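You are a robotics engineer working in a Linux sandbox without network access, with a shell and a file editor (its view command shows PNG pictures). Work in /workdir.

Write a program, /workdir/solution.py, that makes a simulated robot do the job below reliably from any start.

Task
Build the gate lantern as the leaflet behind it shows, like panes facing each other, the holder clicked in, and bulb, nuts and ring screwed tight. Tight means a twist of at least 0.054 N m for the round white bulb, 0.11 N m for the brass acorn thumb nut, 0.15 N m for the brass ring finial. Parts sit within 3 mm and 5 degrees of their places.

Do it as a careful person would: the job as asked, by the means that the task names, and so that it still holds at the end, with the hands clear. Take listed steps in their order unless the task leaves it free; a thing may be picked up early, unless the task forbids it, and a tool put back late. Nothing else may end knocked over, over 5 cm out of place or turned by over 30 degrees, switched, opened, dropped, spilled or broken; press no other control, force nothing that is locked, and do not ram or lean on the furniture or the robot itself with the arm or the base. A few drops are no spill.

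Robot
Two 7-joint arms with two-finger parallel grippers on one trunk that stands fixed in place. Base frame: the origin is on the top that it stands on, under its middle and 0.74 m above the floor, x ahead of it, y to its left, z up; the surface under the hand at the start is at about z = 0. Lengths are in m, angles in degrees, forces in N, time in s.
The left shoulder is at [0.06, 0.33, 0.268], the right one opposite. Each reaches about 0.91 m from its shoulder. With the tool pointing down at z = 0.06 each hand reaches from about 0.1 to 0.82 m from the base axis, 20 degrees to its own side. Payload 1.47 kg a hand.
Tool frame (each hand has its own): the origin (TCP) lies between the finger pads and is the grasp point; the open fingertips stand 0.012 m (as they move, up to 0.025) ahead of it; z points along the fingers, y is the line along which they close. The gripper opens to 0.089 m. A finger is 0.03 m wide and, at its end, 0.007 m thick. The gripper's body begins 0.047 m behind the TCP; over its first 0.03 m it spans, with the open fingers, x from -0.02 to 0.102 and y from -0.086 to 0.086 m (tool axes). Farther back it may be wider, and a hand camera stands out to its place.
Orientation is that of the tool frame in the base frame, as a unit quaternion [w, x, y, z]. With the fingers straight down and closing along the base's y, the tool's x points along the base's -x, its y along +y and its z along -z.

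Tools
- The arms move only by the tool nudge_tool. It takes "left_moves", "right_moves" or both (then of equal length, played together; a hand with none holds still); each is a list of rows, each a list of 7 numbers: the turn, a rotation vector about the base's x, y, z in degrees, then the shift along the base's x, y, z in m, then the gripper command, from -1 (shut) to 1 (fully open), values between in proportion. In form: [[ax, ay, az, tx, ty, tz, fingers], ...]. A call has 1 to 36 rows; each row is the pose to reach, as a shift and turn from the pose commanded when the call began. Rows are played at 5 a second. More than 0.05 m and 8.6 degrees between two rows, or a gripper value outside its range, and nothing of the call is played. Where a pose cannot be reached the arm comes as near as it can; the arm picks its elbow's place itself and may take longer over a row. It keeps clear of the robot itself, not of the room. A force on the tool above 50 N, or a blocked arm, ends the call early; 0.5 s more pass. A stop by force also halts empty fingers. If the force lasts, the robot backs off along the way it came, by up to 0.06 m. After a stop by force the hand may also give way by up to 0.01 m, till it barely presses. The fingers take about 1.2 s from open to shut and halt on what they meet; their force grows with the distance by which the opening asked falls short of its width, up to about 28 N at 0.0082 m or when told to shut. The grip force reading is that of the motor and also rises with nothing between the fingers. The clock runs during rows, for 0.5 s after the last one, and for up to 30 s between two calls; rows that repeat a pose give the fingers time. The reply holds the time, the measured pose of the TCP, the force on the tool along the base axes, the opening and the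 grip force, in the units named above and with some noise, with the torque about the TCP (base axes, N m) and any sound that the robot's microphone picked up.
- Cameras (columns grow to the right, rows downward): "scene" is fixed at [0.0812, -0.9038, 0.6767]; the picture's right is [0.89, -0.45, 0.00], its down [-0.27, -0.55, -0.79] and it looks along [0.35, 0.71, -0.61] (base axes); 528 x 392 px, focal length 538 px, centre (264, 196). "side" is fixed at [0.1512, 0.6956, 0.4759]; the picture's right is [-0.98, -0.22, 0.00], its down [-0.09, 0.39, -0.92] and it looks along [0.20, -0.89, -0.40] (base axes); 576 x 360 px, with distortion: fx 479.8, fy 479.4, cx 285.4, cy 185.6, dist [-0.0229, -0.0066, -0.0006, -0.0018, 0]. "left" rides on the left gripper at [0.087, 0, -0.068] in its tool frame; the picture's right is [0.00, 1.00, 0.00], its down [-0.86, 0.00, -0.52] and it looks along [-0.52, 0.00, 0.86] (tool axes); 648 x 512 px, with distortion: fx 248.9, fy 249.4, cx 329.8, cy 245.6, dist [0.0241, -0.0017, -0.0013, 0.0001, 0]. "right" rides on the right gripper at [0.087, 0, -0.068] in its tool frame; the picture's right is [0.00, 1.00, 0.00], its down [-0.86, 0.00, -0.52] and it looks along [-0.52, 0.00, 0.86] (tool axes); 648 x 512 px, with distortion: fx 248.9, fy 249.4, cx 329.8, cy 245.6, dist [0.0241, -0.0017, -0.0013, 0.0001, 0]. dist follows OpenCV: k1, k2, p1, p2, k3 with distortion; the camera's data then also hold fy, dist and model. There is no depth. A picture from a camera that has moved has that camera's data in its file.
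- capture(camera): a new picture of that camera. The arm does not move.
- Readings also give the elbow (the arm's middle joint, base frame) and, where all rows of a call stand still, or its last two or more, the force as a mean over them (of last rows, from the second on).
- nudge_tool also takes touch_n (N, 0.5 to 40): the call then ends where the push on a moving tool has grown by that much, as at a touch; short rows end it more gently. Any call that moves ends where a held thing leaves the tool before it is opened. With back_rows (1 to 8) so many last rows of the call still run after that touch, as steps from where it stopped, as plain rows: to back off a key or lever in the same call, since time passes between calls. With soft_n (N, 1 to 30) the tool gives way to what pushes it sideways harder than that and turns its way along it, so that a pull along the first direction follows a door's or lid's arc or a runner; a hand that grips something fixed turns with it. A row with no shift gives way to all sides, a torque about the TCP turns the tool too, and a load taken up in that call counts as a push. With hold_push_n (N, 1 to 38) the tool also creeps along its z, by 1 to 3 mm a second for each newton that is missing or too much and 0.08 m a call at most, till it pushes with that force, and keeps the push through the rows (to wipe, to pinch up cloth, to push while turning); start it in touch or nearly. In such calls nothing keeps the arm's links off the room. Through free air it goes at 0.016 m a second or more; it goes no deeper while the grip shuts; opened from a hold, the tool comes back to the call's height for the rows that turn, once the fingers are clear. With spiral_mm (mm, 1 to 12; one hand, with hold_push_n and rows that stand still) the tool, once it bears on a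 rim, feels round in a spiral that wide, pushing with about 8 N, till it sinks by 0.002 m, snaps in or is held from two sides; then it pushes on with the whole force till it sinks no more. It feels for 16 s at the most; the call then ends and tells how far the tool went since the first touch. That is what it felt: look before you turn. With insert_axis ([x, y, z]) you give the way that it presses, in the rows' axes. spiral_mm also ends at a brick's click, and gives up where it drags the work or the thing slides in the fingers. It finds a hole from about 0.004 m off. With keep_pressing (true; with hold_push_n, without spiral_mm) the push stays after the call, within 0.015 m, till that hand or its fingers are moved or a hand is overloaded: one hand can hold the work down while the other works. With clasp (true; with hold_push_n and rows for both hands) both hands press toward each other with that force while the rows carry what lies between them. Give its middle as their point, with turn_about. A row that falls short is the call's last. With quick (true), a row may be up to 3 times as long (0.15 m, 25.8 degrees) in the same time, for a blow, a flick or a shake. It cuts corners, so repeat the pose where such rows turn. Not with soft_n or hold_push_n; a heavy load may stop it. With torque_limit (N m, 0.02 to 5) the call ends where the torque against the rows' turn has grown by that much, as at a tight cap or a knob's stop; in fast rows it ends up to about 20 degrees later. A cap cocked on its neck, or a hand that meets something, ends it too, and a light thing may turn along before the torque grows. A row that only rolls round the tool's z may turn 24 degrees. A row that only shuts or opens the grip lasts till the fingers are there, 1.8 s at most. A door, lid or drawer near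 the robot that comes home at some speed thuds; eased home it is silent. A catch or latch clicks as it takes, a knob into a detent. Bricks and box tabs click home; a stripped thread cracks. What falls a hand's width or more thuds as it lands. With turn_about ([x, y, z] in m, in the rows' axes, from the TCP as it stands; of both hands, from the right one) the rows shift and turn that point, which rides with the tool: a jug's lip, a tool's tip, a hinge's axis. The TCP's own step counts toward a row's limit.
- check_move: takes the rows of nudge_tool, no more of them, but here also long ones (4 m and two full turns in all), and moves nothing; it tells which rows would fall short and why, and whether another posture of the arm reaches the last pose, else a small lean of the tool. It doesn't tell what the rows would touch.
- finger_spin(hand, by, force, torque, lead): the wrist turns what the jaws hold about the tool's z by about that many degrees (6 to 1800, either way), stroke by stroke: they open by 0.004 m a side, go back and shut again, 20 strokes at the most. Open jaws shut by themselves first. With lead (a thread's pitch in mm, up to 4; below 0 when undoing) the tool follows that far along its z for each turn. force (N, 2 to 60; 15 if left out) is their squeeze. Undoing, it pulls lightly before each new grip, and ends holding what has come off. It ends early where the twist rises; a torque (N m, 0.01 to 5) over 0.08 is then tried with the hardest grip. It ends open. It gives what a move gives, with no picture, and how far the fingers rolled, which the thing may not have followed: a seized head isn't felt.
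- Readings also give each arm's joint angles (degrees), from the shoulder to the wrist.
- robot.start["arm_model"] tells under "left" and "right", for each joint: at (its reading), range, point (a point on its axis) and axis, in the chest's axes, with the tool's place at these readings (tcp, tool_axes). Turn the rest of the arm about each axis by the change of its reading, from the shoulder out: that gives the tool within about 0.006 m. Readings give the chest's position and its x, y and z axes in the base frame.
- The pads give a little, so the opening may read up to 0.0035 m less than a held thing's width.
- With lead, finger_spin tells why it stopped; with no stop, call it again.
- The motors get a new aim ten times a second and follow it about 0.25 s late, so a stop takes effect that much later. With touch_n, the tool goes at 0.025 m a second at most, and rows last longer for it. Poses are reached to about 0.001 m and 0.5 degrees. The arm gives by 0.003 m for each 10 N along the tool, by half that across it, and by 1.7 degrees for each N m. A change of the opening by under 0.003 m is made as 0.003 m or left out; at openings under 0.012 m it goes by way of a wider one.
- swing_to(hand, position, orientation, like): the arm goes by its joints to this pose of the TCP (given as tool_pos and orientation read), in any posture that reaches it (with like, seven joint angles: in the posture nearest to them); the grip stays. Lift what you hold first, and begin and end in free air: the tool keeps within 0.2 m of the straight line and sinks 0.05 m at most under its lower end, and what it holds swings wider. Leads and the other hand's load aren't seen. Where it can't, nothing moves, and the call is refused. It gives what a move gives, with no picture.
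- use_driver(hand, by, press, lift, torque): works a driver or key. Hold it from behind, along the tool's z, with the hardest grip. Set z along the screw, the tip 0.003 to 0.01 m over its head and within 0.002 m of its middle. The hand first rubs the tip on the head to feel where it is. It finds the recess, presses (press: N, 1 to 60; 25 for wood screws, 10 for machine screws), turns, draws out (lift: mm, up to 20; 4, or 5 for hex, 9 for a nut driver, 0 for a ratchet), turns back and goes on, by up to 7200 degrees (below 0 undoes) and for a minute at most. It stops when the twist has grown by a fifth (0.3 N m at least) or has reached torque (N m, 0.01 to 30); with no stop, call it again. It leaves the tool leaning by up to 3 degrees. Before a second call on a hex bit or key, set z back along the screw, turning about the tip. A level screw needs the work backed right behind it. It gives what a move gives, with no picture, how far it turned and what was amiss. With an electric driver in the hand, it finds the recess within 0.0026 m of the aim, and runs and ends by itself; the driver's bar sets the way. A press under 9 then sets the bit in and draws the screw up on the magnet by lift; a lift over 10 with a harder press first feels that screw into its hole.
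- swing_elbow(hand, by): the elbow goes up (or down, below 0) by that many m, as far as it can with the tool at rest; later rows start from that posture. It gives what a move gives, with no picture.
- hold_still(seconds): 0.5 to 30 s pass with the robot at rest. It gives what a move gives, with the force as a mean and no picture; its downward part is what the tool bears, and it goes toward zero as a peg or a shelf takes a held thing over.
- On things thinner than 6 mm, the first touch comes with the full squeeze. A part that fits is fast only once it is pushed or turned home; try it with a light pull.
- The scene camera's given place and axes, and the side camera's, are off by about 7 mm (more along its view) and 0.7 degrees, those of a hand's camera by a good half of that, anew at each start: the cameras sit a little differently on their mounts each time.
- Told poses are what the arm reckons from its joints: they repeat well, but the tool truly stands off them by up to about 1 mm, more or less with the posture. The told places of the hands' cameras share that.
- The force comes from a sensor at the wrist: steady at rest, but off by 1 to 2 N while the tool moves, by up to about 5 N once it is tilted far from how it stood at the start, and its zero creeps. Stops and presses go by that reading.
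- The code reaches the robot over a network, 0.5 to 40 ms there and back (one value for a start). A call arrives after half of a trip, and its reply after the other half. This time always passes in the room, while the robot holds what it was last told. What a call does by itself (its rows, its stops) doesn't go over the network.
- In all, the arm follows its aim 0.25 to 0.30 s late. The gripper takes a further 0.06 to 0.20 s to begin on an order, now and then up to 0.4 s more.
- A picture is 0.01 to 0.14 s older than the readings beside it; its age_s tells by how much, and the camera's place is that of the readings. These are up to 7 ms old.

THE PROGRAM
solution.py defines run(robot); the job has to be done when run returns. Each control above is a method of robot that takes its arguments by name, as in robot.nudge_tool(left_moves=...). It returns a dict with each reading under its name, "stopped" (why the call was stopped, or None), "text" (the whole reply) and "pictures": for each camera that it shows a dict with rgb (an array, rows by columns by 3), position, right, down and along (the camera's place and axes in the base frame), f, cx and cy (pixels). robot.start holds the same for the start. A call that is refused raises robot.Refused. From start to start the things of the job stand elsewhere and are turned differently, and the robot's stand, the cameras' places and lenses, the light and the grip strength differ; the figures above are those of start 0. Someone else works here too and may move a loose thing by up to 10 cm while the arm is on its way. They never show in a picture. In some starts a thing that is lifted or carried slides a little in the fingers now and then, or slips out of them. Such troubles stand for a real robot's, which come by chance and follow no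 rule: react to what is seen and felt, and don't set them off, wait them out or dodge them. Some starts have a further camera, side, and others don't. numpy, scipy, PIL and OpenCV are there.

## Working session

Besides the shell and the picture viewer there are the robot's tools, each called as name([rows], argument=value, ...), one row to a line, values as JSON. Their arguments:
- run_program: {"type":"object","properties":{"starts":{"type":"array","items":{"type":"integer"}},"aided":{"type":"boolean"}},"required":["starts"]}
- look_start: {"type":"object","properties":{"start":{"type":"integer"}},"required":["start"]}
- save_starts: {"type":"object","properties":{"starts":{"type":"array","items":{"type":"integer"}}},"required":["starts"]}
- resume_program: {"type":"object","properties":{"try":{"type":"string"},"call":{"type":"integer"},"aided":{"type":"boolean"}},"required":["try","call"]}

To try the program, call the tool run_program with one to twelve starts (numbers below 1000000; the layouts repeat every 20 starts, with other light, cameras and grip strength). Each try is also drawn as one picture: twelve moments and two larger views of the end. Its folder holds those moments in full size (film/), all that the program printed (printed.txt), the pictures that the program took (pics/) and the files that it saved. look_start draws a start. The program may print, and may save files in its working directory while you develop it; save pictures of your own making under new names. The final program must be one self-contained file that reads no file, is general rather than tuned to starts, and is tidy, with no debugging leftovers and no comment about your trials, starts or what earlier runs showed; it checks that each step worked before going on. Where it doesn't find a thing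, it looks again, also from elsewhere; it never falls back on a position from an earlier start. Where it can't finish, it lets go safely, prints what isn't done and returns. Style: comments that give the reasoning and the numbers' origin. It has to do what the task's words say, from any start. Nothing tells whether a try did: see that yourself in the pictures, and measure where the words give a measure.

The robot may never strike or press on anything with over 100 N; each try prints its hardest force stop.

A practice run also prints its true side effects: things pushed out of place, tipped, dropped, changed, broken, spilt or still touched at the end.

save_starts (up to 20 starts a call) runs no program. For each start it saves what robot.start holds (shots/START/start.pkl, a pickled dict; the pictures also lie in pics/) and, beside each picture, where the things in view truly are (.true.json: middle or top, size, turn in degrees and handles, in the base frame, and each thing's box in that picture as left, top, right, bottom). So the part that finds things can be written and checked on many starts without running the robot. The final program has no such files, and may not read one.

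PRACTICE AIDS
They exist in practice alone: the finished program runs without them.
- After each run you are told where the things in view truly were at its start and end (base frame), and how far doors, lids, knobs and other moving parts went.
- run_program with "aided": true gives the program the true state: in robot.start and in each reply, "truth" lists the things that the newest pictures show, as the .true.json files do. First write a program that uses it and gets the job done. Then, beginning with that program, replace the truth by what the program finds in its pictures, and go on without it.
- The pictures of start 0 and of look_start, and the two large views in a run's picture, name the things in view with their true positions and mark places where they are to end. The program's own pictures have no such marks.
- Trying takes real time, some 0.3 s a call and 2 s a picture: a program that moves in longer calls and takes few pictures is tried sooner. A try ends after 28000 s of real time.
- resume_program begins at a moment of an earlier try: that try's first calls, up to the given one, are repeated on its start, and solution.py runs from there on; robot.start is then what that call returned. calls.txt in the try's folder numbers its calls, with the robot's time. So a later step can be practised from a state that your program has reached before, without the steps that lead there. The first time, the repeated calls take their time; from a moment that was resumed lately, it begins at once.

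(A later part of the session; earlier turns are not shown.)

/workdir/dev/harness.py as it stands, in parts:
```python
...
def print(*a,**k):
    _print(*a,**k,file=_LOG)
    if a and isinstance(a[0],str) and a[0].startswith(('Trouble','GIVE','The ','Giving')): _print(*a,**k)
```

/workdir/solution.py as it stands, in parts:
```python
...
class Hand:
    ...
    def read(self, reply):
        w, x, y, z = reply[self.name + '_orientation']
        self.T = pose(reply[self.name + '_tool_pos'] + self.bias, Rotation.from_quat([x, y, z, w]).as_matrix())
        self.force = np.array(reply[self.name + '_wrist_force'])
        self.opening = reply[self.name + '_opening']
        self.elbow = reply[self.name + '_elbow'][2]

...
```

```bash
cd /workdir; grep -n "" runs/052_start109/log.txt | awk -F: '{print}' | grep -n -E "^[0-9]+:(\[?4(3[0-9]|4[0-9])\b|#?4(3|4)[0-9])" | head; head -c 1500 runs/052_start109/log.txt; echo; cat dev/harness.py 2>/dev/null | head -80
```

```text
   [1] t=2.9 swing r  {'position': [0.3, -0.47, 0.34], 'orientation': [0.0, 1.0, 0.0, 0.0], 'like': [-25, -40, 0, 139, 0, 81, -28]} p=[299.9, -470.1, 339.5] F=[-0.1, -0.2, -0.1] Mz=0.0 w=88.8/0.0 j=[-27, -39, -2, 132, -1, 87, -29] ez=0.53 
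   [2] t=6.1 swing l  {'position': [0.3, 0.47, 0.34], 'orientation': [0.0, 1.0, 0.0, 0.0], 'like': [-25, -40, 0, 139, 0, 81, -28]} p=[300.0, 470.4, 339.7] F=[-0.1, -0.2, -0.1] Mz=0.0 w=88.8/0.0 j=[-28, -39, -2, 132, -1, 87, -29] ez=0.53 
   [3] t=7.8 nudge r 4  p=[400.3, -399.7, 260.3] F=[-0.1, 0.0, 0.0] Mz=0.01 w=88.8/0.1 j=[-22, -25, 9, 135, 4, 70, -15] ez=0.56 
   [4] capture right
   [5] t=10.8 nudge r 12  p=[299.2, -280.3, 259.9] F=[0.1, -0.2, -0.1] Mz=0.0 w=88.8/0.0 j=[7, -48, 4, 150, 3, 78, -82] ez=0.50 
   [6] capture right
   [7] t=13.7 nudge r 12  p=[400.7, -219.9, 260.6] F=[0.1, 0.0, -0.2] Mz=0.0 w=88.8/0.0 j=[-17, -27, 30, 134, 14, 71, 6] ez=0.55 
   [8] capture right
   [9] t=16.7 nudge r 12  p=[449.5, -120.0, 259.0] F=[-0.1, -0.1, 0.0] Mz=0.0 w=88.8/0.0 j=[-2, -7, 29, 119, 3, 68, -65] ez=0.56 
   [10] capture right
   [11] t=19.7 nudge r 12  p=[399.9, -20.4, 260.6] F=[0.0, -0.1, -0.2] Mz=0.0 w=88.8/0.1 j=[1, -4, 41, 115, 2, 68, 41] ez=0.56 
   [12] capture right
   [13] t=21.8 swing r  {'position': [0.3, -0.47, 0.34], 'orientation': [0.0, 1.0, 0.0, 0.0], 'like': [-25, -40, 0, 139, 0, 81, -28]} p=[299.2, -470.9, 339.3] F=[0.0, -0.1, -0.1] Mz=0.0 w=88.8/0.1 j=[-27, -39, -2, 132, -1, 87, -29] ez=0.53 
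   [14] t=23.2 nudge l 4  p=
import pickle, os, time, traceback, sys
class Proxy:
    def __init__(s,robot,n=0): s.r=robot; s.start=robot.start; s.Refused=robot.Refused; s.n=n; s.verbose=True
    def __getattr__(s,name):
        if name.startswith('__'): raise AttributeError(name)
        def f(**kw):
            s.n+=1
            rep=getattr(s.r,name)(**kw)
            if name=='capture': print(f'   [{s.n}] capture {kw["camera"]}'); return rep
            if name=='check_move': print(f'   [{s.n}] check',rep['text'][:300].replace('\n',' ')); return rep
            h=kw.get('hand') or ('left' if 'left_moves' in kw else 'right')
            opts={k:v for k,v in kw.items() if not k.endswith('moves') and k!='hand'}
            rows=kw.get(h+'_moves'); known=('time','left_','right_','chest')
            extra=' '.join(l for l in rep['text'].split('\n') if l.strip() and not l.startswith(known) and 'joints allow' not in l)
            extra=extra.replace("the force on the tool changed by as much as was asked; the commanded pose now lies on the row's line, as far along as the tool got",'TOUCH').replace(' (left hand)','').replace(' (right hand)','')
            print(f'   [{s.n}] t={rep["time"]:.1f} {name[:5]} {h[0]} {len(rows) if rows else ""} {opts or ""} p={(np.array(rep[h+"_tool_pos"])*1000).round(1).tolist()} F={rep[h+"_wrist_force"]} Mz={rep[h+"_moment"][2]} w={rep[h+"_opening"]*1000:.1f}/{rep[h+"_grasp_force"]} j={np.round(rep[h+"_joint angles"]).astype(int).tolist()} ez={rep[h+"_elbow"][2]:.2f} {extra[:400]}')
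            if 'truth' in rep and BUILDER: watch(BUILDER[0],rep,h)
            return rep
        return f
BUILDER=[]; LAST={}
KEY={'lamp holder':'holder','reflector':'reflector','bulb':'white bulb','post':'post','amber pane':'amber','opal pane':'opal','top frame':'frame','nut':'nut','roof':'roof','rain disc':'disc','ring finial':'finial'}
def watch(b,rep,h):
    hand=[x for x in b.hands if x.name==h][0]; L=hand.load
    if 'DROP' in LAST and LAST['DROP'][0]>0:
        LAST['DROP'][0]-=1; tr=[t for t in rep['truth'] if KEY[LAST['DROP'][1]] in t['name']]
        if LAST['DROP'][0]%6==0: print('    FELL',[(t['centre'],t['yaw'],t['tilt']) for t in tr])
    if not L: LAST.pop(h,None); return
    w,x,y,z=rep[h+'_orientation']; T=pose(rep[h+'_tool_pos']+hand.bias,Rotation.from_quat([x,y,z,w]).as_matrix())
    tr=[t for t in rep['truth'] if KEY[L.kind.name] in t['name']]
    if 'left the tool' in rep['text']: LAST['DROP']=[19,L.kind.name]; print('Trouble-DROP',L.kind.name,'tool',T[:3,3].round(3),'foot z',round((T@L.T)[2,3],3))
    if not tr: return
    mid=apply(T@L.T,L.kind.middle); t=min(tr,key=lambda t:np.linalg.norm(t['centre']-mid))
    if np.linalg.norm(t['centre']-mid)>0.03: return
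    off=apply(inv(T),t['centre'])/MM; tilt=t['tilt']-angle_between((T@L.T)[:3,2],Z)
    if h in LAST and LAST[h][0] is L and (abs(off-LAST[h][1])>(4.5,4.5,2)).any() and not L.on_guide+(L.kind in THREADS)==2: print('Trouble-SLIDE',L.kind.name,(off-LAST[h][1]).round(1),'tilt',t['tilt'],'foot z',round((T@L.T)[2,3],3))
    LAST[h]=(L,off)
KINDS={k.name:k for k in list(globals().values()) if isinstance(k,Kind)}
def save_state(b,robot,tag):
    s=b.site
    st=dict(v=2,n=robot.n,hands=[dict(mount=h.mount,wood=h.wood,bias=h.bias,aim=h.aim,command=h.command,load=h.load and (h.load.kind.name,h.load.grip.__dict__,h.load.T,h.load.home)) for h in b.hands],
      site=dict(board=s.board,half=s.half,fixtures=s.fixtures.astype(np.float32),plugs=np.packbits(s.plugs),shape=s.plugs.shape,T=s.lantern.T,loose=[(t.kind.name,t.T) for t in s.loose],filled=[(SEATS.index(q),T) for q,T in s.filled.items()]))
    pickle.dump(st,open(f'state_{tag}.pkl','wb')); print(f'STATE {tag} at call {robot.n}')
def load_state(b,st):
    for h,d in zip(b.hands,st['hands']):
        h.mount,h.wood,h.bias,h.aim,h.command=d['mount'],d['wood'],d['bias'],d['aim'],d['command']; h.read(h.robot.start)
        if d['load']:
            g=Grip(np.eye(4),0.01); g.__dict__.update(d['load'][1]); g.straight=g; h.load=Load(KINDS[d['load'][0]],g,(d['load']+(None,))[3]); h.load.T=d['load'][2]
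    d=st['site']; s=b.site=Site.__new__(Site); s.board,s.half,s.fixtures=d['board'],d['half'],d['fixtures']
    s.plugs=np.unpackbits(d['plugs'])[:d['shape'][0]*d['shape'][1]].reshape(d['shape'])>0; s.grid=Survey([]).grid
    s.lantern=Thing(BASE,d['T']); s.filled={}; s.loose=[Thing(KINDS[k],T) for k,T in d['loose']]
    Q=np.eye(4) if 'v' in st else pose(R=turn(Z,90))
    for t in s.loose: t.T=t.T@Q if t.kind in PANES else t.T
    for i,T in d['filled']: s.fill(SEATS[i],T@Q if SEATS[i].kind in PANES else T)
_look=Hand.look
def look(self):
    aim,p=self.aim,self.p; v=_look(self)
    if 0: print('      cam-aim',((v.tool-aim)[:3,3]*1000).round(2),rotvec(v.tool[:3,:3]@aim[:3,:3].T).round(2),'bias',(self.bias*1000).round(2))
    LOOKS.append(dict(n=self.robot.n,hand=self.name,mount=self.mount,opening=self.opening,wood=self.wood,load=self.load and (self.load.kind.name,self.load.T)))
    pickle.dump(LOOKS,open('looks.pkl','wb'))
    return v
Hand.look=look; LOOKS=[]
def begin(robot):
    robot=Proxy(robot,STATE['n'] if STATE else 0); b=Builder(robot); BUILDER.append(b)
    if STATE: load_state(b,STATE)
    return robot,b

def instrument(b,robot):
    _fit,_fetch=b.fit_part,b.fetch
    def fit_part(seat):
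        i=SEATS.index(seat); save_state(b,robot,f'{i}_{robot.n}'); print('== SEAT',i,seat.kind.name); return _fit(seat)
    b.fit_part=fit_part
_run=run
_print=print; _LOG=open('log.txt','w',buffering=1)
def print(*a,**k):
    _print(*a,**k,file=_LOG)
    if a and isinstance(a[0],str) and a[0].startswith(('Trouble','GIVE','The ','Giving')): _print(*a,**k)
```

```bash
cd /workdir; awk '/\[405\]/,/\[449\]/' runs/052_start109/log.txt | cut -c1-330
```

```text
   [405] t=751.5 nudge r 20  p=[396.1, -8.7, 157.8] F=[-2.6, -0.5, 1.5] Mz=0.03 w=16.6/28.2 j=[26, 4, 18, 124, -2, 52, 88] ez=0.56 
  stroke 120 6 {} -0.7 [-2.6 -0.5  1.5] [0.02 0.01 0.03] False
   [406] t=754.6 nudge r 12  p=[395.8, -8.4, 158.8] F=[-0.6, -0.2, 0.5] Mz=-0.02 w=25.9/0.0 j=[17, 4, 27, 124, -2, 52, -143] ez=0.56 
   [407] t=756.0 nudge r 1  p=[395.9, -8.9, 158.8] F=[-0.4, -0.2, 0.4] Mz=-0.05 w=16.6/28.0 j=[17, 4, 27, 124, -2, 52, -143] ez=0.56 
   [408] t=757.1 nudge r 3  p=[395.9, -8.9, 158.7] F=[-0.8, -0.4, 0.7] Mz=0.0 w=16.6/28.2 j=[17, 4, 27, 124, -2, 52, -143] ez=0.56 
   [409] t=758.3 nudge r 3  p=[395.9, -8.9, 158.7] F=[-0.7, -0.2, 0.7] Mz=-0.02 w=16.6/27.8 j=[17, 4, 27, 124, -2, 52, -143] ez=0.56 
   [410] t=759.4 nudge r 3  p=[395.9, -8.9, 158.7] F=[-0.6, -0.1, 0.4] Mz=-0.03 w=16.6/27.4 j=[17, 4, 27, 124, -2, 52, -143] ez=0.56 
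   [411] t=760.2 nudge r 1  p=[395.9, -8.9, 158.7] F=[-0.6, -0.2, 0.7] Mz=-0.1 w=16.6/28.2 j=[17, 4, 27, 124, -2, 52, -144] ez=0.56 
   [412] t=761.0 nudge r 1  p=[395.9, -8.9, 158.7] F=[-0.4, 0.3, 0.4] Mz=-0.12 w=16.6/27.9 j=[17, 4, 27, 124, -2, 52, -144] ez=0.56 
   [413] t=761.7 nudge r 1  p=[396.0, -8.9, 158.7] F=[-0.5, -0.2, 0.5] Mz=-0.14 w=16.6/27.9 j=[17, 4, 27, 124, -2, 52, -145] ez=0.56 
   [414] t=762.5 nudge r 1  p=[396.0, -8.9, 158.7] F=[-0.8, -0.3, 0.6] Mz=-0.09 w=16.6/28.0 j=[17, 4, 27, 124, -2, 52, -145] ez=0.56 
   [415] t=763.2 nudge r 1  p=[396.0, -8.9, 158.7] F=[-0.6, -0.1, 0.7] Mz=-0.13 w=16.6/27.8 j=[17, 4, 27, 124, -2, 52, -146] ez=0.56 
   [416] t=764.0 nudge r 1  p=[396.0, -8.9, 158.7] F=[-0.9, -0.3, 0.8] Mz=-0.09 w=16.6/27.6 j=[17, 4, 27, 124, -2, 52, -146] ez=0.56 
   [417] t=764.7 nudge r 1  p=[396.1, -8.9, 158.7] F=[-0.9, -0.3, 0.8] Mz=-0.11 w=16.6/27.9 j=[17, 4, 27, 124, -2, 52, -147] ez=0.56 
   [418] t=765.5 nudge r 1  p=[396.1, -8.9, 158.7] F=[-0.6, -0.5, 0.7] Mz=-0.1 w=16.6/27.9 j=[17, 4, 27, 124, -2, 52, -148] ez=0.56 
   [419] t=766.2 nudge r 1  p=[396.1, -8.9, 158.7] F=[-0.5, -0.2, 0.7] Mz=-0.1 w=16.6/27.9 j=[17, 4, 27, 124, -2, 52, -150] ez=0.56 
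   [420] t=767.0 nudge r 1  p=[396.1, -8.9, 158.7] F=[-0.5, -0.2, 0.5] Mz=-0.07 w=16.6/27.8 j=[17, 4, 27, 124, -2, 52, -152] ez=0.56 
   [421] t=767.7 nudge r 1  p=[396.1, -8.8, 158.7] F=[-0.4, -0.3, 0.6] Mz=-0.1 w=16.6/28.1 j=[17, 4, 27, 124, -2, 52, -154] ez=0.56 
   [422] t=768.5 nudge r 1  p=[396.2, -8.8, 158.7] F=[0.0, 0.1, 0.4] Mz=-0.08 w=16.6/28.0 j=[17, 4, 28, 124, -2, 52, -156] ez=0.56 
The undoing twist nut grip 28.0 [0.08, 0.1, 0.12, 0.07, 0.11, 0.07, 0.08, 0.08, 0.08, 0.05, 0.08, 0.06]
   [423] t=769.6 nudge r 3  p=[396.2, -8.8, 158.7] F=[-0.5, -0.3, 0.6] Mz=-0.05 w=16.6/27.8 j=[17, 4, 28, 124, -2, 52, -156] ez=0.56 
   [424] t=770.5 nudge r 20 {'torque_limit': 0.132} p=[396.2, -8.8, 158.7] F=[-0.9, -0.2, 1.0] Mz=-0.1 w=16.6/28.1 j=[17, 4, 27, 124, -2, 52, -155] ez=0.56 stopped in row 2: the torque grew by the amount asked; the commanded pose is now the measured one
  stroke 1 3 {'torque_limit': 0.132} 0.2 [-0.9 -0.2  1. ] [ 0.02 -0.11 -0.1 ] True
   [425] t=775.0 nudge r 20  p=[396.1, -8.5, 158.3] F=[2.0, -0.1, 0.5] Mz=0.06 w=16.6/27.5 j=[21, 4, 23, 124, -2, 52, -36] ez=0.56 
  stroke 119 6 {} -0.2 [ 2.  -0.1  0.5] [ 0.08 -0.13  0.06] False
   [426] t=776.2 nudge r 1  p=[395.7, -9.4, 158.4] F=[-0.6, -0.2, 0.6] Mz=-0.02 w=28.9/0.0 j=[21, 4, 23, 125, -2, 52, -36] ez=0.56 
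   [427] t=777.4 nudge r 3  p=[395.0, -8.7, 188.4] F=[-0.5, -0.2, 0.7] Mz=-0.02 w=28.9/0.1 j=[21, 2, 23, 122, -1, 56, -36] ez=0.56 
   [428] t=778.5 nudge r 1  p=[395.0, -8.6, 188.5] F=[-0.8, 0.0, 0.6] Mz=-0.02 w=49.6/0.0 j=[21, 2, 23, 122, -1, 56, -36] ez=0.56 
   [429] capture right
  lantern [350.05 -54.83  12.12] [ 0.01 -0.01 -0.18] 0.69
  CONFIRM nut [0.1 0.4 0.9] 0.0 0.75
STATE 13_429 at call 429
== SEAT 13 nut
  grip right 6.0 2.6 0.45  -12 12 [ 0.8  0.  29.3] [-0.14 -0.   -0.99] [ 0.99  0.   -0.14]
  grip right 6.0 2.6 0.45  -12 12 [ 0.8  0.  29.3] [-0.14 -0.   -0.99] [ 0.99  0.   -0.14]
   [430] t=782.0 nudge r 10  p=[309.8, -196.4, 199.2] F=[-0.6, -0.2, 0.8] Mz=-0.03 w=49.6/0.1 j=[11, -33, 14, 150, 10, 68, -9] ez=0.54 
   [431] t=784.5 nudge r 9  p=[248.4, -290.5, 65.7] F=[-0.5, 0.1, 0.7] Mz=-0.02 w=49.6/0.2 j=[2, -35, 11, 176, 10, 47, 3] ez=0.54 
   [432] capture right
  seen [-0.5  0.4 -0. ] [-0.  0. -0.] 0.52
  grip right 6.0 2.6 0.45  -12 12 [ 0.8  0.  29.3] [-0.14 -0.   -0.99] [ 0.99  0.   -0.14]
   [433] t=786.1 nudge r 3  p=[248.9, -289.5, 63.7] F=[-0.7, 0.0, 0.7] Mz=-0.03 w=28.9/0.1 j=[3, -34, 11, 176, 10, 47, 4] ez=0.54 
   [434] t=787.7 nudge r 5 {'touch_n': 4.0} p=[245.7, -289.2, 41.2] F=[-0.6, -0.1, 0.6] Mz=-0.03 w=28.9/0.1 j=[3, -29, 11, 177, 11, 39, 3] ez=0.55 
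   [435] t=788.9 nudge r 1  p=[246.1, -289.9, 41.0] F=[-0.7, -0.1, 1.0] Mz=-0.03 w=16.6/28.2 j=[3, -29, 11, 178, 11, 39, 3] ez=0.55 
   [436] t=790.2 nudge r 4  p=[245.7, -289.9, 70.9] F=[-0.7, -0.3, 0.5] Mz=-0.03 w=16.6/28.1 j=[3, -38, 10, 176, 10, 49, 3] ez=0.53 
  place score -467.4
   [437] t=793.0 nudge r 11  p=[287.8, -237.0, 201.8] F=[-0.8, -0.1, 0.4] Mz=-0.02 w=16.6/27.8 j=[17, -43, 4, 156, 4, 70, -32] ez=0.52 
   [438] t=795.5 nudge r 10  p=[348.3, -161.5, 202.1] F=[-1.0, -0.3, 0.4] Mz=-0.01 w=16.6/28.1 j=[35, -27, -4, 148, -4, 57, -89] ez=0.55 
   [439] t=798.3 nudge r 10  p=[395.9, -101.5, 181.8] F=[-0.4, -0.4, 0.4] Mz=0.01 w=16.6/27.8 j=[46, -13, -9, 141, -10, 46, -137] ez=0.57 
   [440] capture right
  load [-0.42  0.2  -0.01] [-0.02 -0.25  0.  ] [0.67 0.67] 0 0
  lantern [350.2  -54.85  11.72] [-0.03  0.02 -0.14] 0.75
   [441] t=799.2 nudge r 1  p=[393.5, -101.0, 180.2] F=[-0.4, -0.4, 0.2] Mz=0.0 w=16.6/27.7 j=[46, -14, -9, 141, -10, 46, -137] ez=0.56 
   [442] capture right
  load [-0.29 -0.01  0.06] [ 0.01 -0.12  0.  ] [0.58 0.58] 0 0
  lantern [350.21 -54.79  11.81] [-0.04  0.02 -0.17] 0.72
   [443] t=800.1 nudge r 1  p=[394.1, -101.1, 181.9] F=[-0.2, -0.3, 0.3] Mz=0.0 w=16.6/28.3 j=[46, -13, -9, 140, -9, 47, -137] ez=0.56 
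   [444] t=803.6 nudge r 13 {'touch_n': 3} p=[395.2, -100.9, 167.2] F=[0.2, -0.2, 1.1] Mz=0.0 w=16.6/28.7 j=[46, -12, -9, 141, -9, 45, -137] ez=0.56 stopped in row 13: TOUCH
  peck [-1.5  0.4] short 6.9 entry 9.0
   [445] t=804.9 nudge r 5  p=[449.5, -28.5, 281.6] F=[-0.1, -0.9, 4.3] Mz=0.05 w=16.6/20.7 j=[43, -14, -2, 132, -17, 38, -112] ez=0.57 heard: thud, thud, thud, thud stops so far: 1, the hardest at 119 N stopped in row 4: the force on the tool passed its limit at 119 N (the readings are from after the stop); the commanded pose i
  stroke 19 8 {} 123.7 [-0.1 -0.9  4.3] [0.09 0.17 0.05] True
   [446] t=806.6 nudge r 5  p=[481.1, -79.9, 268.1] F=[0.1, -0.8, -0.1] Mz=0.06 w=16.6/27.7 j=[35, -7, 4, 124, -29, 52, -69] ez=0.57 heard: thud, thud, thud, thud stops so far: 1, the hardest at 119 N
  stroke 40 8 {} 110.1 [ 0.1 -0.8 -0.1] [0.14 0.04 0.06] False
   [447] t=808.1 nudge r 5  p=[474.1, -140.9, 267.1] F=[-0.4, -0.7, 0.0] Mz=0.04 w=16.6/28.4 j=[32, -2, 6, 116, -28, 73, -37] ez=0.56 stops so far: 1, the hardest at 119 N
  stroke 40 8 {} 109.2 [-0.4 -0.7  0. ] [ 0.15 -0.01  0.04] False
   [448] t=811.1 nudge r 10  p=[393.5, -100.8, 150.6] F=[-0.5, -0.2, 0.8] Mz=-0.02 w=25.5/0.2 j=[37, -6, -2, 137, 0, 49, -145] ez=0.57 heard: thud stops so far: 1, the hardest at 119 N
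   [449] t=812.5 nudge r 1  p=[393.5, -100.8, 150.6] F=[-0.4, -0.2, 0.8] Mz=-0.01 w=0.0/22.9 j=[37, -6, -2, 137, 0, 49, -145] ez=0.57 stops so far: 1, the hardest at 119 N
```

```bash
cd /workdir; awk '/\[535\]/,/\[556\]/' runs/052_start103/log.txt | cut -c1-330
```

```text
   [535] t=990.8 nudge r 3  p=[303.3, -200.5, 187.5] F=[0.7, -0.1, -0.3] Mz=-0.01 w=28.8/0.0 j=[41, -39, -12, 157, -9, 62, -27] ez=0.53 
   [536] t=991.9 nudge r 1  p=[303.5, -200.6, 188.0] F=[0.7, 0.1, -0.3] Mz=-0.01 w=50.0/0.0 j=[41, -39, -12, 156, -9, 62, -27] ez=0.53 
   [537] capture right
  lantern [ 349.61 -153.41   11.58] [-0.01 -0.01  0.4 ] 0.75
  CONFIRM nut [ 0.3 -0.2  0.9] 0.0 0.59
STATE 15_537 at call 537
== SEAT 15 nut
  grip right 6.0 2.6 0.13  18 12 [ 0.8  0.  29.3] [-0.14 -0.   -0.99] [ 0.99  0.   -0.14]
   [538] t=994.5 nudge r 8  p=[280.4, -327.2, 199.1] F=[0.9, 0.5, -0.2] Mz=0.0 w=50.0/0.1 j=[20, -49, -17, 158, -12, 75, -8] ez=0.50 
   [539] t=996.4 nudge r 7  p=[250.9, -389.6, 66.2] F=[0.7, 0.4, 0.0] Mz=-0.01 w=50.0/0.1 j=[6, -35, -28, 174, -24, 49, 2] ez=0.53 
   [540] capture right
  seen [-1.5  0.5 -0. ] [-0.  0. -0.] 0.62
  grip right 6.0 2.6 0.14  18 12 [ 0.8  0.  29.3] [-0.14 -0.   -0.99] [ 0.99  0.   -0.14]
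   [541] t=997.9 nudge r 3  p=[249.5, -389.6, 62.8] F=[1.0, 0.1, 0.0] Mz=0.0 w=28.8/0.0 j=[6, -35, -28, 174, -24, 48, 2] ez=0.54 
   [542] t=999.5 nudge r 5 {'touch_n': 4.0} p=[246.1, -389.4, 41.2] F=[1.0, 0.3, -0.1] Mz=0.01 w=28.8/0.0 j=[6, -29, -29, 176, -26, 41, 2] ez=0.55 
   [543] t=1000.8 nudge r 1  p=[246.0, -389.4, 41.1] F=[0.8, 0.2, -0.2] Mz=0.0 w=16.8/23.9 j=[6, -29, -29, 176, -26, 41, 2] ez=0.55 
   [544] t=1002.1 nudge r 4  p=[246.1, -389.5, 71.3] F=[0.5, 0.4, -0.6] Mz=-0.01 w=16.8/24.0 j=[5, -38, -27, 174, -24, 51, 1] ez=0.53 
  place score -2152.1
   [545] t=1004.9 nudge r 11  p=[261.5, -313.7, 202.2] F=[0.9, 0.1, -0.4] Mz=-0.02 w=16.8/23.8 j=[28, -58, -20, 161, -16, 79, -29] ez=0.47 
   [546] t=1005.9 swing r  {'by': 0.09500000000000003} p=[261.4, -313.2, 201.4] F=[0.6, 0.2, -0.4] Mz=-0.02 w=16.8/23.8 j=[16, -55, -10, 162, -8, 77, -37] ez=0.48 right hand out of reach, approached as far as the arm can: row 1
   [547] t=1008.6 nudge r 11  p=[285.4, -194.1, 201.8] F=[0.5, 0.0, 0.1] Mz=-0.01 w=16.8/24.2 j=[47, -46, -13, 159, -12, 64, -86] ez=0.51 
   [548] t=1011.1 nudge r 10  p=[302.5, -108.6, 180.8] F=[0.4, -0.2, -0.1] Mz=0.0 w=16.8/24.4 j=[64, -31, -18, 154, -20, 51, -126] ez=0.54 
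   [549] capture right
  load [-0.06 -0.17 -0.06] [0.01 0.03 0.  ] [0.67 0.67] 0 0
  lantern [ 350.95 -153.45   11.36] [ 0.01 -0.03  0.4 ] 0.56
  lantern [ 350.98 -153.46   11.38] [ 0.01 -0.03  0.4 ] 0.56
   [550] t=1012.6 nudge r 1  p=[303.7, -107.8, 180.4] F=[0.4, 0.1, -0.3] Mz=-0.01 w=16.8/24.0 j=[65, -31, -19, 154, -20, 51, -126] ez=0.55 
   [551] t=1015.4 nudge r 13 {'touch_n': 3} p=[304.3, -108.0, 168.0] F=[0.2, -0.4, 0.4] Mz=0.0 w=16.8/23.7 j=[64, -30, -19, 155, -20, 48, -126] ez=0.55 stopped in row 11: TOUCH
  peck [-1.   0.2] short 8.2 entry 9.0
   [552] t=1016.3 nudge r 4  p=[304.1, -102.7, 171.7] F=[0.2, 0.0, -0.2] Mz=-0.01 w=17.2/23.4 j=[65, -30, -19, 154, -20, 48, -127] ez=0.55 stops so far: 1, the hardest at 50 N stopped in row 2: the force on the tool passed its limit at 50 N (the readings are from after the stop); the commanded pose is now the measured one
Trouble: the right hand did not get to [ 0.305 -0.108  0.171]: stopped in row 2 (right hand): the force on the tool passed its limit at 50 N (the readings are from after the stop); the commanded pose is now the measured one.
   [553] t=1017.6 nudge r 4  p=[305.1, -102.6, 192.6] F=[0.4, 0.0, -0.4] Mz=-0.02 w=17.2/24.0 j=[65, -32, -18, 152, -19, 53, -127] ez=0.54 stops so far: 1, the hardest at 50 N
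   [554] t=1020.1 nudge r 10  p=[287.0, -191.0, 202.6] F=[0.4, 0.2, -0.2] Mz=-0.01 w=17.2/23.6 j=[46, -45, -12, 158, -12, 64, -87] ez=0.51 stops so far: 1, the hardest at 50 N
   [555] t=1022.5 nudge r 9  p=[266.5, -290.5, 202.5] F=[0.6, 0.3, -0.5] Mz=-0.01 w=17.2/23.4 j=[21, -54, -9, 162, -7, 75, -46] ez=0.48 stops so far: 1, the hardest at 50 N
   [556] t=1024.5 nudge r 9  p=[249.5, -373.0, 203.2] F=[0.9, 0.2, 0.1] Mz=-0.01 w=0.0/19.4 j=[-1, -53, -8, 160, -7, 80, -14] ez=0.49 heard: thud stops so far: 1, the hardest at 50 N stopped in row 8: the held thing left the tool; the commanded pose is now the measured one
```

```bash
cd /workdir; cat > dev/x1.py <<'EOF'
import numpy as np
from scipy.spatial.transform import Rotation as Ro
def show(tag, r):
    print(tag, 't', r['time'], 'p', (np.array(r['right_tool_pos'])*1000).round(1), 'q', r['right_orientation'], 'F', r['right_wrist_force'], 'M', r['right_moment'], 'w', r['right_opening'], r.get('stopped'), [l for l in r['text'].split('\n') if 'heard' in l or 'stops so' in l])
    for t in r.get('truth', []):
        if any(k in t['name'] for k in ('nut', 'frame', 'base')):
            print('     ', t['name'], (np.array(t['centre'])*1000).round(1), t['yaw'], t['tilt'])
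def run(robot):
    r = robot.start
    show('start', r)
    print([t for t in r.get('truth', []) if 'nut' in t['name']])
    p = np.array(r['right_tool_pos'])
    w, x, y, z = r['right_orientation']
    R = Ro.from_quat([x, y, z, w]).as_matrix()
    foot = p.copy(); ax = R[:, 2] * [1, 1, 0]; foot[:2] += 0.0008 * ax[:2] / np.linalg.norm(ax)
    rows = []
    for a in np.arange(8, 41, 8):
        Q = Ro.from_rotvec([0, 0, -np.radians(a)]).as_matrix()
        s = foot + Q @ (p - foot) - p - [0, 0, 0.0012 * a / 40 + 0.0008 * a / 360]
        rows.append([0, 0, float(-a), *map(float, s), -1.0])
    r = robot.nudge_tool(right_moves=rows)
    show('stroke', r)
EOF
cp dev/x1.py solution.py
```

```text
(no output)
```

resume_program(try="052_start109", call=444, aided=true)

```text
start 109: the program ran to its end; ended at 805 s after 1 calls; force stops 0; side effects: la nut2 is still touched; picture: runs/053_start109/film.png
truly, at the start (base frame, m): silver cone reflector middle [0.347, 0.06, 0.032], turned -76.0 degrees; grooved corner post middle [0.255, 0.155, 0.06], turned -90.0 degrees; amber pane middle [0.255, 0.245, 0.056], turned -90.0 degrees; grooved corner post middle [0.325, 0.155, 0.06], turned -90.0 degrees; opal pane middle [0.325, 0.245, 0.056], turned -90.0 degrees; grooved corner post middle [0.395, 0.155, 0.06], turned -90.0 degrees; amber pane middle [0.395, 0.245, 0.056], turned -90.0 degrees; grooved corner post middle [0.465, 0.155, 0.06], turned -90.0 degrees; opal pane middle [0.465, 0.245, 0.056], turned -90.0 degrees; square top frame middle [0.345, -0.22, 0.031], turned -90.0 degrees; copper lantern roof middle [0.47, -0.22, 0.047], turned -90.0 degrees; black rain disc middle [0.34, -0.345, 0.027], turned -90.0 degrees; ivory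 lamp holder middle [0.255, 0.07, 0.035], turned -90.0 degrees; round white bulb middle [0.415, 0.075, 0.049], turned -90.0 degrees; brass acorn thumb nut middle [0.245, -0.18, 0.021], turned -90.0 degrees; brass acorn thumb nut middle [0.245, -0.235, 0.021], turned -90.0 degrees
truly, at the end (base frame, m): silver cone reflector middle [0.35, -0.055, 0.05], turned -61.0 degrees; grooved corner post middle [0.396, -0.009, 0.077], turned -90.0 degrees; amber pane middle [0.349, -0.01, 0.08], turned 0.0 degrees; grooved corner post middle [0.396, -0.101, 0.078], turned -90.0 degrees; opal pane middle [0.397, -0.055, 0.08], turned -90.0 degrees; grooved corner post middle [0.304, -0.101, 0.078], turned -179.0 degrees; amber pane middle [0.351, -0.102, 0.08], turned 0.0 degrees; grooved corner post middle [0.304, -0.009, 0.078], turned -180.0 degrees; opal pane middle [0.304, -0.055, 0.08], turned -90.0 degrees; square top frame middle [0.35, -0.054, 0.128], turned -90.0 degrees; copper lantern roof middle [0.47, -0.22, 0.047], turned -90.0 degrees; black rain disc middle [0.34, -0.345, 0.027], turned -90.0 degrees; ivory lamp holder middle [0.35, -0.055, 0.053], turned -92.0 degrees; round white bulb middle [0.35, -0.056, 0.094], turned 69.0 degrees; brass acorn thumb nut middle [0.245, -0.18, 0.021], turned -90.0 degrees; brass acorn thumb nut middle [0.245, -0.235, 0.021], turned -90.0 degrees
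start t 803.6 p [ 395.2 -100.8  167.5] q [0.064, 0.001, 0.998, -0.002] F [0.2, -0.2, 1.1] M [0.06, -0.05, 0.0] w 0.0166 stopped in row 13 (right hand): the force on the tool changed by as much as was asked; the commanded pose now lies on the row's line, as far along as the tool got []
      square top frame [350. -54. 128.] -90.0 0
      brass acorn thumb nut [ 245. -180.   21.] -90.0 0
      brass acorn thumb nut [ 245. -235.   21.] -90.0 0
[{'name': 'brass acorn thumb nut', 'centre': [0.245, -0.18, 0.021], 'size': [0.017, 0.017, 0.017], 'yaw': -90.0, 'tilt': 0, 'foot_top_z': [0.012, 0.029]}, {'name': 'brass acorn thumb nut', 'centre': [0.245, -0.235, 0.021], 'size': [0.017, 0.017, 0.017], 'yaw': -90.0, 'tilt': 0, 'foot_top_z': [0.012, 0.029]}]
stroke t 805.2 p [ 395.2 -100.7  167.2] q [0.06, 0.346, 0.936, -0.023] F [0.4, -0.8, 3.1] M [0.08, -0.05, 0.0] w 0.0166 None []
      square top frame [350. -54. 128.] -90.0 0
      brass acorn thumb nut [ 245. -180.   21.] -90.0 0
      brass acorn thumb nut [ 245. -235.   21.] -90.0 0
```

```bash
cd /workdir; python - <<'EOF'
s=open('dev/x1.py').read()
s=s.replace("    rows = []\n","    foot += R @ [-0.00071, 0.00019, 0] * [1, 1, 0]\n    rows = []\n").replace("    print([t for t in r.get('truth', []) if 'nut' in t['name']])\n","")
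open('dev/x2.py','w').write(s)
EOF
cp dev/x2.py solution.py
```

```text
(no output)
```

resume_program(try="052_start109", call=444, aided=true)

```text
start 109: the program ran to its end; ended at 805 s after 1 calls; force stops 1, the hardest at 119 N; side effects: la pane0 on the floor; la pane3 on the floor; la frame on the floor; la nut2 is still touched; picture: runs/054_start109/film.png
truly, at the start (base frame, m): silver cone reflector middle [0.347, 0.06, 0.032], turned -76.0 degrees; grooved corner post middle [0.255, 0.155, 0.06], turned -90.0 degrees; amber pane middle [0.255, 0.245, 0.056], turned -90.0 degrees; grooved corner post middle [0.325, 0.155, 0.06], turned -90.0 degrees; opal pane middle [0.325, 0.245, 0.056], turned -90.0 degrees; grooved corner post middle [0.395, 0.155, 0.06], turned -90.0 degrees; amber pane middle [0.395, 0.245, 0.056], turned -90.0 degrees; grooved corner post middle [0.465, 0.155, 0.06], turned -90.0 degrees; opal pane middle [0.465, 0.245, 0.056], turned -90.0 degrees; square top frame middle [0.345, -0.22, 0.031], turned -90.0 degrees; copper lantern roof middle [0.47, -0.22, 0.047], turned -90.0 degrees; black rain disc middle [0.34, -0.345, 0.027], turned -90.0 degrees; ivory lamp holder middle [0.255, 0.07, 0.035], turned -90.0 degrees; round white bulb middle [0.415, 0.075, 0.049], turned -90.0 degrees; brass acorn thumb nut middle [0.245, -0.18, 0.021], turned -90.0 degrees; brass acorn thumb nut middle [0.245, -0.235, 0.021], turned -90.0 degrees
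truly, at the end (base frame, m): silver cone reflector middle [0.437, -0.223, 0.052], turned 76.0 degrees; grooved corner post middle [0.414, -0.16, 0.079], turned -25.0 degrees; grooved corner post middle [0.498, -0.203, 0.084], turned 24.0 degrees; opal pane middle [0.582, 0.923, 0.058], turned 57.0 degrees; grooved corner post middle [0.454, -0.278, 0.091], turned -73.0 degrees; amber pane middle [0.533, -0.25, 0.063], turned -24.0 degrees; grooved corner post middle [0.375, -0.244, 0.086], turned -43.0 degrees; copper lantern roof middle [0.52, -0.328, 0.047], turned -84.0 degrees; black rain disc middle [0.335, -0.347, 0.027], turned -90.0 degrees; ivory lamp holder middle [0.437, -0.224, 0.055], turned -20.0 degrees; round white bulb middle [0.44, -0.224, 0.096], turned 141.0 degrees; brass acorn thumb nut middle [0.242, -0.181, 0.021], turned -90.0 degrees; brass acorn thumb nut middle [0.243, -0.236, 0.021], turned -90.0 degrees; brass acorn thumb nut middle [0.459, -0.027, 0.266], turned -112.0 degrees; brass acorn thumb nut middle [0.415, -0.162, 0.14], turned 18.0 degrees; brass ring finial middle [0.376, -0.436, 0.009], turned 115.0 degrees
start t 803.6 p [ 395.2 -100.8  167.5] q [0.064, 0.001, 0.998, -0.002] F [0.2, -0.2, 1.1] M [0.06, -0.05, 0.0] w 0.0166 stopped in row 13 (right hand): the force on the tool changed by as much as was asked; the commanded pose now lies on the row's line, as far along as the tool got []
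      square top frame [350. -54. 128.] -90.0 0
      brass acorn thumb nut [ 245. -180.   21.] -90.0 0
      brass acorn thumb nut [ 245. -235.   21.] -90.0 0
stroke t 804.9 p [449.7 -28.4 281.6] q [0.209, 0.138, 0.962, 0.108] F [-0.1, -0.9, 4.3] M [0.09, 0.17, 0.05] w 0.0166 stopped in row 4 (right hand): the force on the tool passed its limit at 119 N (the readings are from after the stop); the commanded pose is now the measured one ['heard: thud, thud, thud, thud', 'stops so far: 1, the hardest at 119 N']
      square top frame [  27. -659.    6.] 57.0 3
      brass acorn thumb nut [ 242. -181.   21.] -90.0 0
      brass acorn thumb nut [ 243. -236.   21.] -90.0 0
```

```bash
cd /workdir; cat > dev/x3.py <<'EOF'
import numpy as np, time
from scipy.spatial.transform import Rotation as Ro
N = 30
def RZ(a): return Ro.from_rotvec([0, 0, np.radians(a)]).as_matrix()
class H:
    def __init__(s, robot):
        s.robot = robot; s.read(robot.start); s.ap, s.aR = s.p.copy(), s.R.copy()
    def read(s, r):
        s.r = r; s.p = np.array(r['right_tool_pos']); w, x, y, z = r['right_orientation']; s.R = Ro.from_quat([x, y, z, w]).as_matrix(); s.F = r['right_wrist_force']
    def play(s, poses, **o):
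        rows = [[*map(float, np.degrees(Ro.from_matrix(R @ s.aR.T).as_rotvec())), *map(float, p - s.ap), -1.0] for p, R in poses]
        s.read(s.robot.nudge_tool(right_moves=rows, **o))
        st = s.r['stopped']
        s.ap, s.aR = (s.p.copy(), s.R.copy()) if st else poses[-1]
        if st and 'changed by as much' not in st: raise RuntimeError(st + str(s.p * 1000))
        return st
    def turn(s, off, a, sink, step=8):
        foot = s.p + s.R @ off; n = int(abs(a) / step)
        return s.play([(foot + RZ(a * k / n) @ (s.ap - foot) - [0, 0, sink * k / n], RZ(a * k / n) @ s.aR) for k in range(1, n + 1)])
def run(robot):
    h = H(robot); rng = np.random.default_rng(1)
    R0 = h.R.copy(); axis = h.p + h.R @ [-0.00071, 0.0002, 0] + [-0.0008, 0, 0]; off = R0.T @ (axis - h.p)
    goal = axis + [-0.0015, -0.0004, 0]; z0 = 0.1603
    h.turn(off, 8, 0); h.play([(h.ap + [0, 0, 0.005], h.aR)])
    for k in range(N):
        d = rng.normal(0, 0.0008, 3) * [1, 1, 0]; R = RZ(-rng.uniform(0, 8)) @ R0
        p = goal + d - R @ off; p[2] = z0 + 0.012
        try:
            w = Ro.from_matrix(R @ h.aR.T).as_rotvec(); n = int(np.degrees(np.linalg.norm(w)) / 8) + 1
            h.play([(h.ap + (p - h.ap) * i / n, Ro.from_rotvec(w * i / n).as_matrix() @ h.aR) for i in range(1, n + 1)])
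            h.play([(p - [0, 0, 0.001 * i], R) for i in range(1, 8)], touch_n=3)
            short = h.p[2] - z0; here = (h.p + h.R @ off - goal)[:2]
            print(k, 't', h.r['time'], 'here', (here * 1000).round(1), 'short', round(short * 1000, 1), h.F, end=' ')
            if short < 0.0079:
                h.turn(off, -40, 0.0013); print('after', round((h.p[2] - z0) * 1000, 1), h.F, end=' ')
                h.turn(off, 48, -0.0001)
            else:
                h.turn(off, 8, 0)
            for _ in range(3):
                if not h.play([(h.ap + [0, 0, (z0 + 0.012 - h.ap[2]) * i / 3], h.aR) for i in (1, 2, 3)], touch_n=4): break
                print('CAUGHT', round((h.p[2] - z0) * 1000, 1), h.F, end=' '); h.turn(off, 8, -0.0001)
            print('w', h.r['right_opening'])
        except RuntimeError as e:
            print('BLOW', e); return
EOF
cp dev/x3.py solution.py
```

```text
(no output)
```

resume_program(try="052_start109", call=444, aided=true)

```text
start 109: the program ran to its end; ended at 965 s after 136 calls; force stops 0; side effects: la nut2 is still touched; picture: runs/055_start109/film.png
truly, at the start (base frame, m): silver cone reflector middle [0.347, 0.06, 0.032], turned -76.0 degrees; grooved corner post middle [0.255, 0.155, 0.06], turned -90.0 degrees; amber pane middle [0.255, 0.245, 0.056], turned -90.0 degrees; grooved corner post middle [0.325, 0.155, 0.06], turned -90.0 degrees; opal pane middle [0.325, 0.245, 0.056], turned -90.0 degrees; grooved corner post middle [0.395, 0.155, 0.06], turned -90.0 degrees; amber pane middle [0.395, 0.245, 0.056], turned -90.0 degrees; grooved corner post middle [0.465, 0.155, 0.06], turned -90.0 degrees; opal pane middle [0.465, 0.245, 0.056], turned -90.0 degrees; square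 top frame middle [0.345, -0.22, 0.031], turned -90.0 degrees; copper lantern roof middle [0.47, -0.22, 0.047], turned -90.0 degrees; black rain disc middle [0.34, -0.345, 0.027], turned -90.0 degrees; ivory lamp holder middle [0.255, 0.07, 0.035], turned -90.0 degrees; round white bulb middle [0.415, 0.075, 0.049], turned -90.0 degrees; brass acorn thumb nut middle [0.245, -0.18, 0.021], turned -90.0 degrees; brass acorn thumb nut middle [0.245, -0.235, 0.021], turned -90.0 degrees
truly, at the end (base frame, m): silver cone reflector middle [0.349, -0.057, 0.05], turned -62.0 degrees; grooved corner post middle [0.396, -0.011, 0.077], turned -91.0 degrees; amber pane middle [0.349, -0.011, 0.08], turned -1.0 degrees; grooved corner post middle [0.395, -0.103, 0.078], turned -90.0 degrees; opal pane middle [0.396, -0.057, 0.08], turned -91.0 degrees; grooved corner post middle [0.302, -0.101, 0.078], turned 179.0 degrees; amber pane middle [0.348, -0.103, 0.08], turned -1.0 degrees; grooved corner post middle [0.304, -0.01, 0.078], turned 180.0 degrees; opal pane middle [0.303, -0.056, 0.08], turned -91.0 degrees; square top frame middle [0.35, -0.055, 0.128], turned -91.0 degrees; copper lantern roof middle [0.47, -0.22, 0.047], turned -90.0 degrees; black rain disc middle [0.34, -0.345, 0.027], turned -90.0 degrees; ivory lamp holder middle [0.349, -0.056, 0.053], turned -93.0 degrees; round white bulb middle [0.349, -0.056, 0.094], turned 68.0 degrees; brass acorn thumb nut middle [0.245, -0.18, 0.021], turned -90.0 degrees; brass acorn thumb nut middle [0.245, -0.235, 0.021], turned -90.0 degrees
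0 t 807.6 here [-0.6  0.1] short 8.5 [-0.1, -0.1, 0.7] w 0.0166
1 t 812.2 here [1.6 0.5] short 5.4 [2.3, -0.5, 0.8] after 4.4 [1.5, -2.3, 3.0] w 0.0166
2 t 819.8 here [1.  0.4] short 6.9 [0.3, -0.4, 1.1] after 7.0 [0.9, 1.1, 2.6] CAUGHT 4.8 [-0.4, -0.3, 0.5] w 0.0166
3 t 829.0 here [-0.4  0.3] short 6.9 [0.3, -1.1, 0.7] after 6.0 [3.5, 0.4, 0.6] w 0.0166
4 t 836.7 here [ 0.1 -0.4] short 4.4 [0.3, -0.3, 0.0] after 4.2 [2.4, 1.4, 1.4] w 0.0166
5 t 844.1 here [-0.4 -0.5] short 5.5 [0.5, 0.3, 0.3] after 4.4 [3.3, 1.7, -0.9] w 0.0166
6 t 851.1 here [-2.8 -1.1] short 8.7 [0.9, 0.3, 0.6] w 0.0166
7 t 856.0 here [ 0.2 -0.1] short 7.5 [-0.5, -0.9, 0.9] after 6.5 [-0.3, -0.3, 0.4] w 0.0166
8 t 863.0 here [-0.5  1.9] short 9.0 [-0.3, -0.6, 1.0] w 0.0166
9 t 868.0 here [-0.2 -1.2] short 7.2 [-0.9, -1.1, 0.9] after 6.0 [0.7, 2.5, 0.8] CAUGHT 7.4 [-0.8, -0.7, 3.9] w 0.0166
10 t 877.1 here [-0.6 -1. ] short 6.8 [-0.9, -2.0, 0.4] after 6.1 [1.9, -0.9, 0.5] CAUGHT 5.9 [-1.4, -2.0, 0.6] w 0.0166
11 t 885.8 here [-0.4  0.9] short 9.5 [-0.3, -0.6, 1.0] w 0.0166
12 t 890.2 here [0.8 0.6] short 9.6 [-0.3, -0.4, 1.0] w 0.0166
13 t 894.6 here [ 0.1 -0.2] short 8.9 [-0.5, -0.6, 0.5] w 0.0166
14 t 899.1 here [ 0.9 -0.4] short 9.3 [-0.9, -0.6, 0.9] w 0.0166
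15 t 903.7 here [-0.3  0. ] short 9.1 [-0.6, -0.5, 0.7] w 0.0166
16 t 907.8 here [ 0.7 -0.3] short 8.9 [-0.5, -0.5, 0.5] w 0.0166
17 t 912.7 here [-1.6  0.2] short 8.7 [-0.1, -0.7, 0.9] w 0.0166
18 t 917.0 here [-1.3  0.7] short 9.3 [-0.2, -0.7, 0.5] w 0.0166
19 t 921.3 here [ 0.4 -0.7] short 10.4 [-0.7, -0.6, 0.8] w 0.0166
20 t 925.6 here [ 0.2 -0.9] short 9.9 [-0.7, -0.5, 0.7] w 0.0166
21 t 929.5 here [0.9 1.4] short 11.4 [-0.2, -0.4, 0.9] w 0.0166
22 t 933.5 here [0.  0.4] short 11.0 [-0.6, -0.8, 0.7] w 0.0166
23 t 937.7 here [ 0.5 -0.7] short 10.0 [-0.7, -0.4, 0.7] w 0.0166
24 t 942.0 here [-0.8  0.3] short 10.9 [-0.2, -0.9, 0.8] w 0.0166
25 t 946.2 here [0.2 0.6] short 10.6 [-0.4, -0.7, 0.7] w 0.0166
26 t 950.3 here [0.4 0.6] short 11.0 [-0.4, -0.6, 0.8] w 0.0166
27 t 954.1 here [1.2 0.1] short 11.1 [-0.2, -0.3, 0.8] w 0.0166
28 t 958.5 here [-0.2  0.3] short 10.8 [-0.4, -0.6, 0.4] w 0.0166
29 t 962.6 here [-0.9  0.4] short 10.6 [-0.2, -0.6, 0.6] w 0.0166
```

```bash
cd /workdir; cat > dev/x4.py <<'EOF'
import numpy as np
from scipy.spatial.transform import Rotation as Ro
DX, DY, STEP, SINK, TIMES = PARAMS
def show(tag, r):
    print(tag, 't', r['time'], 'p', (np.array(r['right_tool_pos'])*1000).round(1), 'F', r['right_wrist_force'], 'M', r['right_moment'], 'w', r['right_opening'], (r.get('stopped') or '')[:90])
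def run(robot):
    r = robot.start
    print(DX, DY, STEP, SINK)
    p = np.array(r['right_tool_pos'])
    w, x, y, z = r['right_orientation']
    R = Ro.from_quat([x, y, z, w]).as_matrix()
    foot = p.copy(); ax = R[:, 2] * [1, 1, 0]; foot[:2] += 0.0008 * ax[:2] / np.linalg.norm(ax)
    foot += R @ [DX / 1000, DY / 1000, 0] * [1, 1, 0]
    for _ in range(TIMES):
        rows = []
        for a in np.arange(STEP, 41, STEP):
            Q = Ro.from_rotvec([0, 0, -np.radians(a)]).as_matrix()
            s = foot + Q @ (p - foot) - p - [0, 0, SINK / 1000 * a / 40 + 0.0008 * a / 360]
            rows.append([0, 0, float(-a), *map(float, s), -1.0])
        p = p + s
        r = robot.nudge_tool(right_moves=rows)
        show('stroke', r)
        if r['stopped']: break
EOF
cat > dev/x4.sh <<'EOF'
sed "s/PARAMS/$1/" /workdir/dev/x4.py > /workdir/solution.py; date
EOF
bash dev/x4.sh "0,0,8,1.2,3"
```

```text
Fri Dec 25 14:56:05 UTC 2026
```

resume_program(try="052_start109", call=444, aided=true)

```text
start 109: the program ran to its end; ended at 808 s after 3 calls; force stops 0; side effects: la nut2 is still touched; picture: runs/056_start109/film.png
truly, at the start (base frame, m): silver cone reflector middle [0.347, 0.06, 0.032], turned -76.0 degrees; grooved corner post middle [0.255, 0.155, 0.06], turned -90.0 degrees; amber pane middle [0.255, 0.245, 0.056], turned -90.0 degrees; grooved corner post middle [0.325, 0.155, 0.06], turned -90.0 degrees; opal pane middle [0.325, 0.245, 0.056], turned -90.0 degrees; grooved corner post middle [0.395, 0.155, 0.06], turned -90.0 degrees; amber pane middle [0.395, 0.245, 0.056], turned -90.0 degrees; grooved corner post middle [0.465, 0.155, 0.06], turned -90.0 degrees; opal pane middle [0.465, 0.245, 0.056], turned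 -90.0 degrees; square top frame middle [0.345, -0.22, 0.031], turned -90.0 degrees; copper lantern roof middle [0.47, -0.22, 0.047], turned -90.0 degrees; black rain disc middle [0.34, -0.345, 0.027], turned -90.0 degrees; ivory lamp holder middle [0.255, 0.07, 0.035], turned -90.0 degrees; round white bulb middle [0.415, 0.075, 0.049], turned -90.0 degrees; brass acorn thumb nut middle [0.245, -0.18, 0.021], turned -90.0 degrees; brass acorn thumb nut middle [0.245, -0.235, 0.021], turned -90.0 degrees
truly, at the end (base frame, m): silver cone reflector middle [0.35, -0.056, 0.05], turned -61.0 degrees; grooved corner post middle [0.396, -0.01, 0.077], turned -90.0 degrees; amber pane middle [0.349, -0.01, 0.08], turned 0.0 degrees; grooved corner post middle [0.396, -0.101, 0.078], turned -90.0 degrees; opal pane middle [0.396, -0.055, 0.08], turned -90.0 degrees; grooved corner post middle [0.304, -0.101, 0.078], turned -180.0 degrees; amber pane middle [0.35, -0.102, 0.08], turned 0.0 degrees; grooved corner post middle [0.304, -0.009, 0.078], turned -180.0 degrees; opal pane middle [0.304, -0.055, 0.08], turned -90.0 degrees; square top frame middle [0.35, -0.055, 0.128], turned -90.0 degrees; copper lantern roof middle [0.47, -0.22, 0.047], turned -90.0 degrees; black rain disc middle [0.34, -0.345, 0.027], turned -90.0 degrees; ivory lamp holder middle [0.35, -0.055, 0.053], turned -92.0 degrees; round white bulb middle [0.35, -0.056, 0.094], turned 69.0 degrees; brass acorn thumb nut middle [0.245, -0.18, 0.021], turned -90.0 degrees; brass acorn thumb nut middle [0.245, -0.235, 0.021], turned -90.0 degrees
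0 0 8 1.2
stroke t 805.2 p [ 395.2 -100.7  167.2] F [0.4, -0.8, 3.1] M [0.08, -0.05, 0.0] w 0.0166 
stroke t 806.7 p [ 395.6 -100.9  164.6] F [3.2, -0.7, 0.7] M [0.11, -0.04, -0.02] w 0.0166 
stroke t 808.3 p [ 395.7 -101.   164.5] F [0.5, -1.2, 3.3] M [0.08, -0.09, 0.0] w 0.0166
```

```bash
bash /workdir/dev/x4.sh "-0.71,0.19,4,1.2,3"
```

```text
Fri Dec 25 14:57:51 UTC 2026
```

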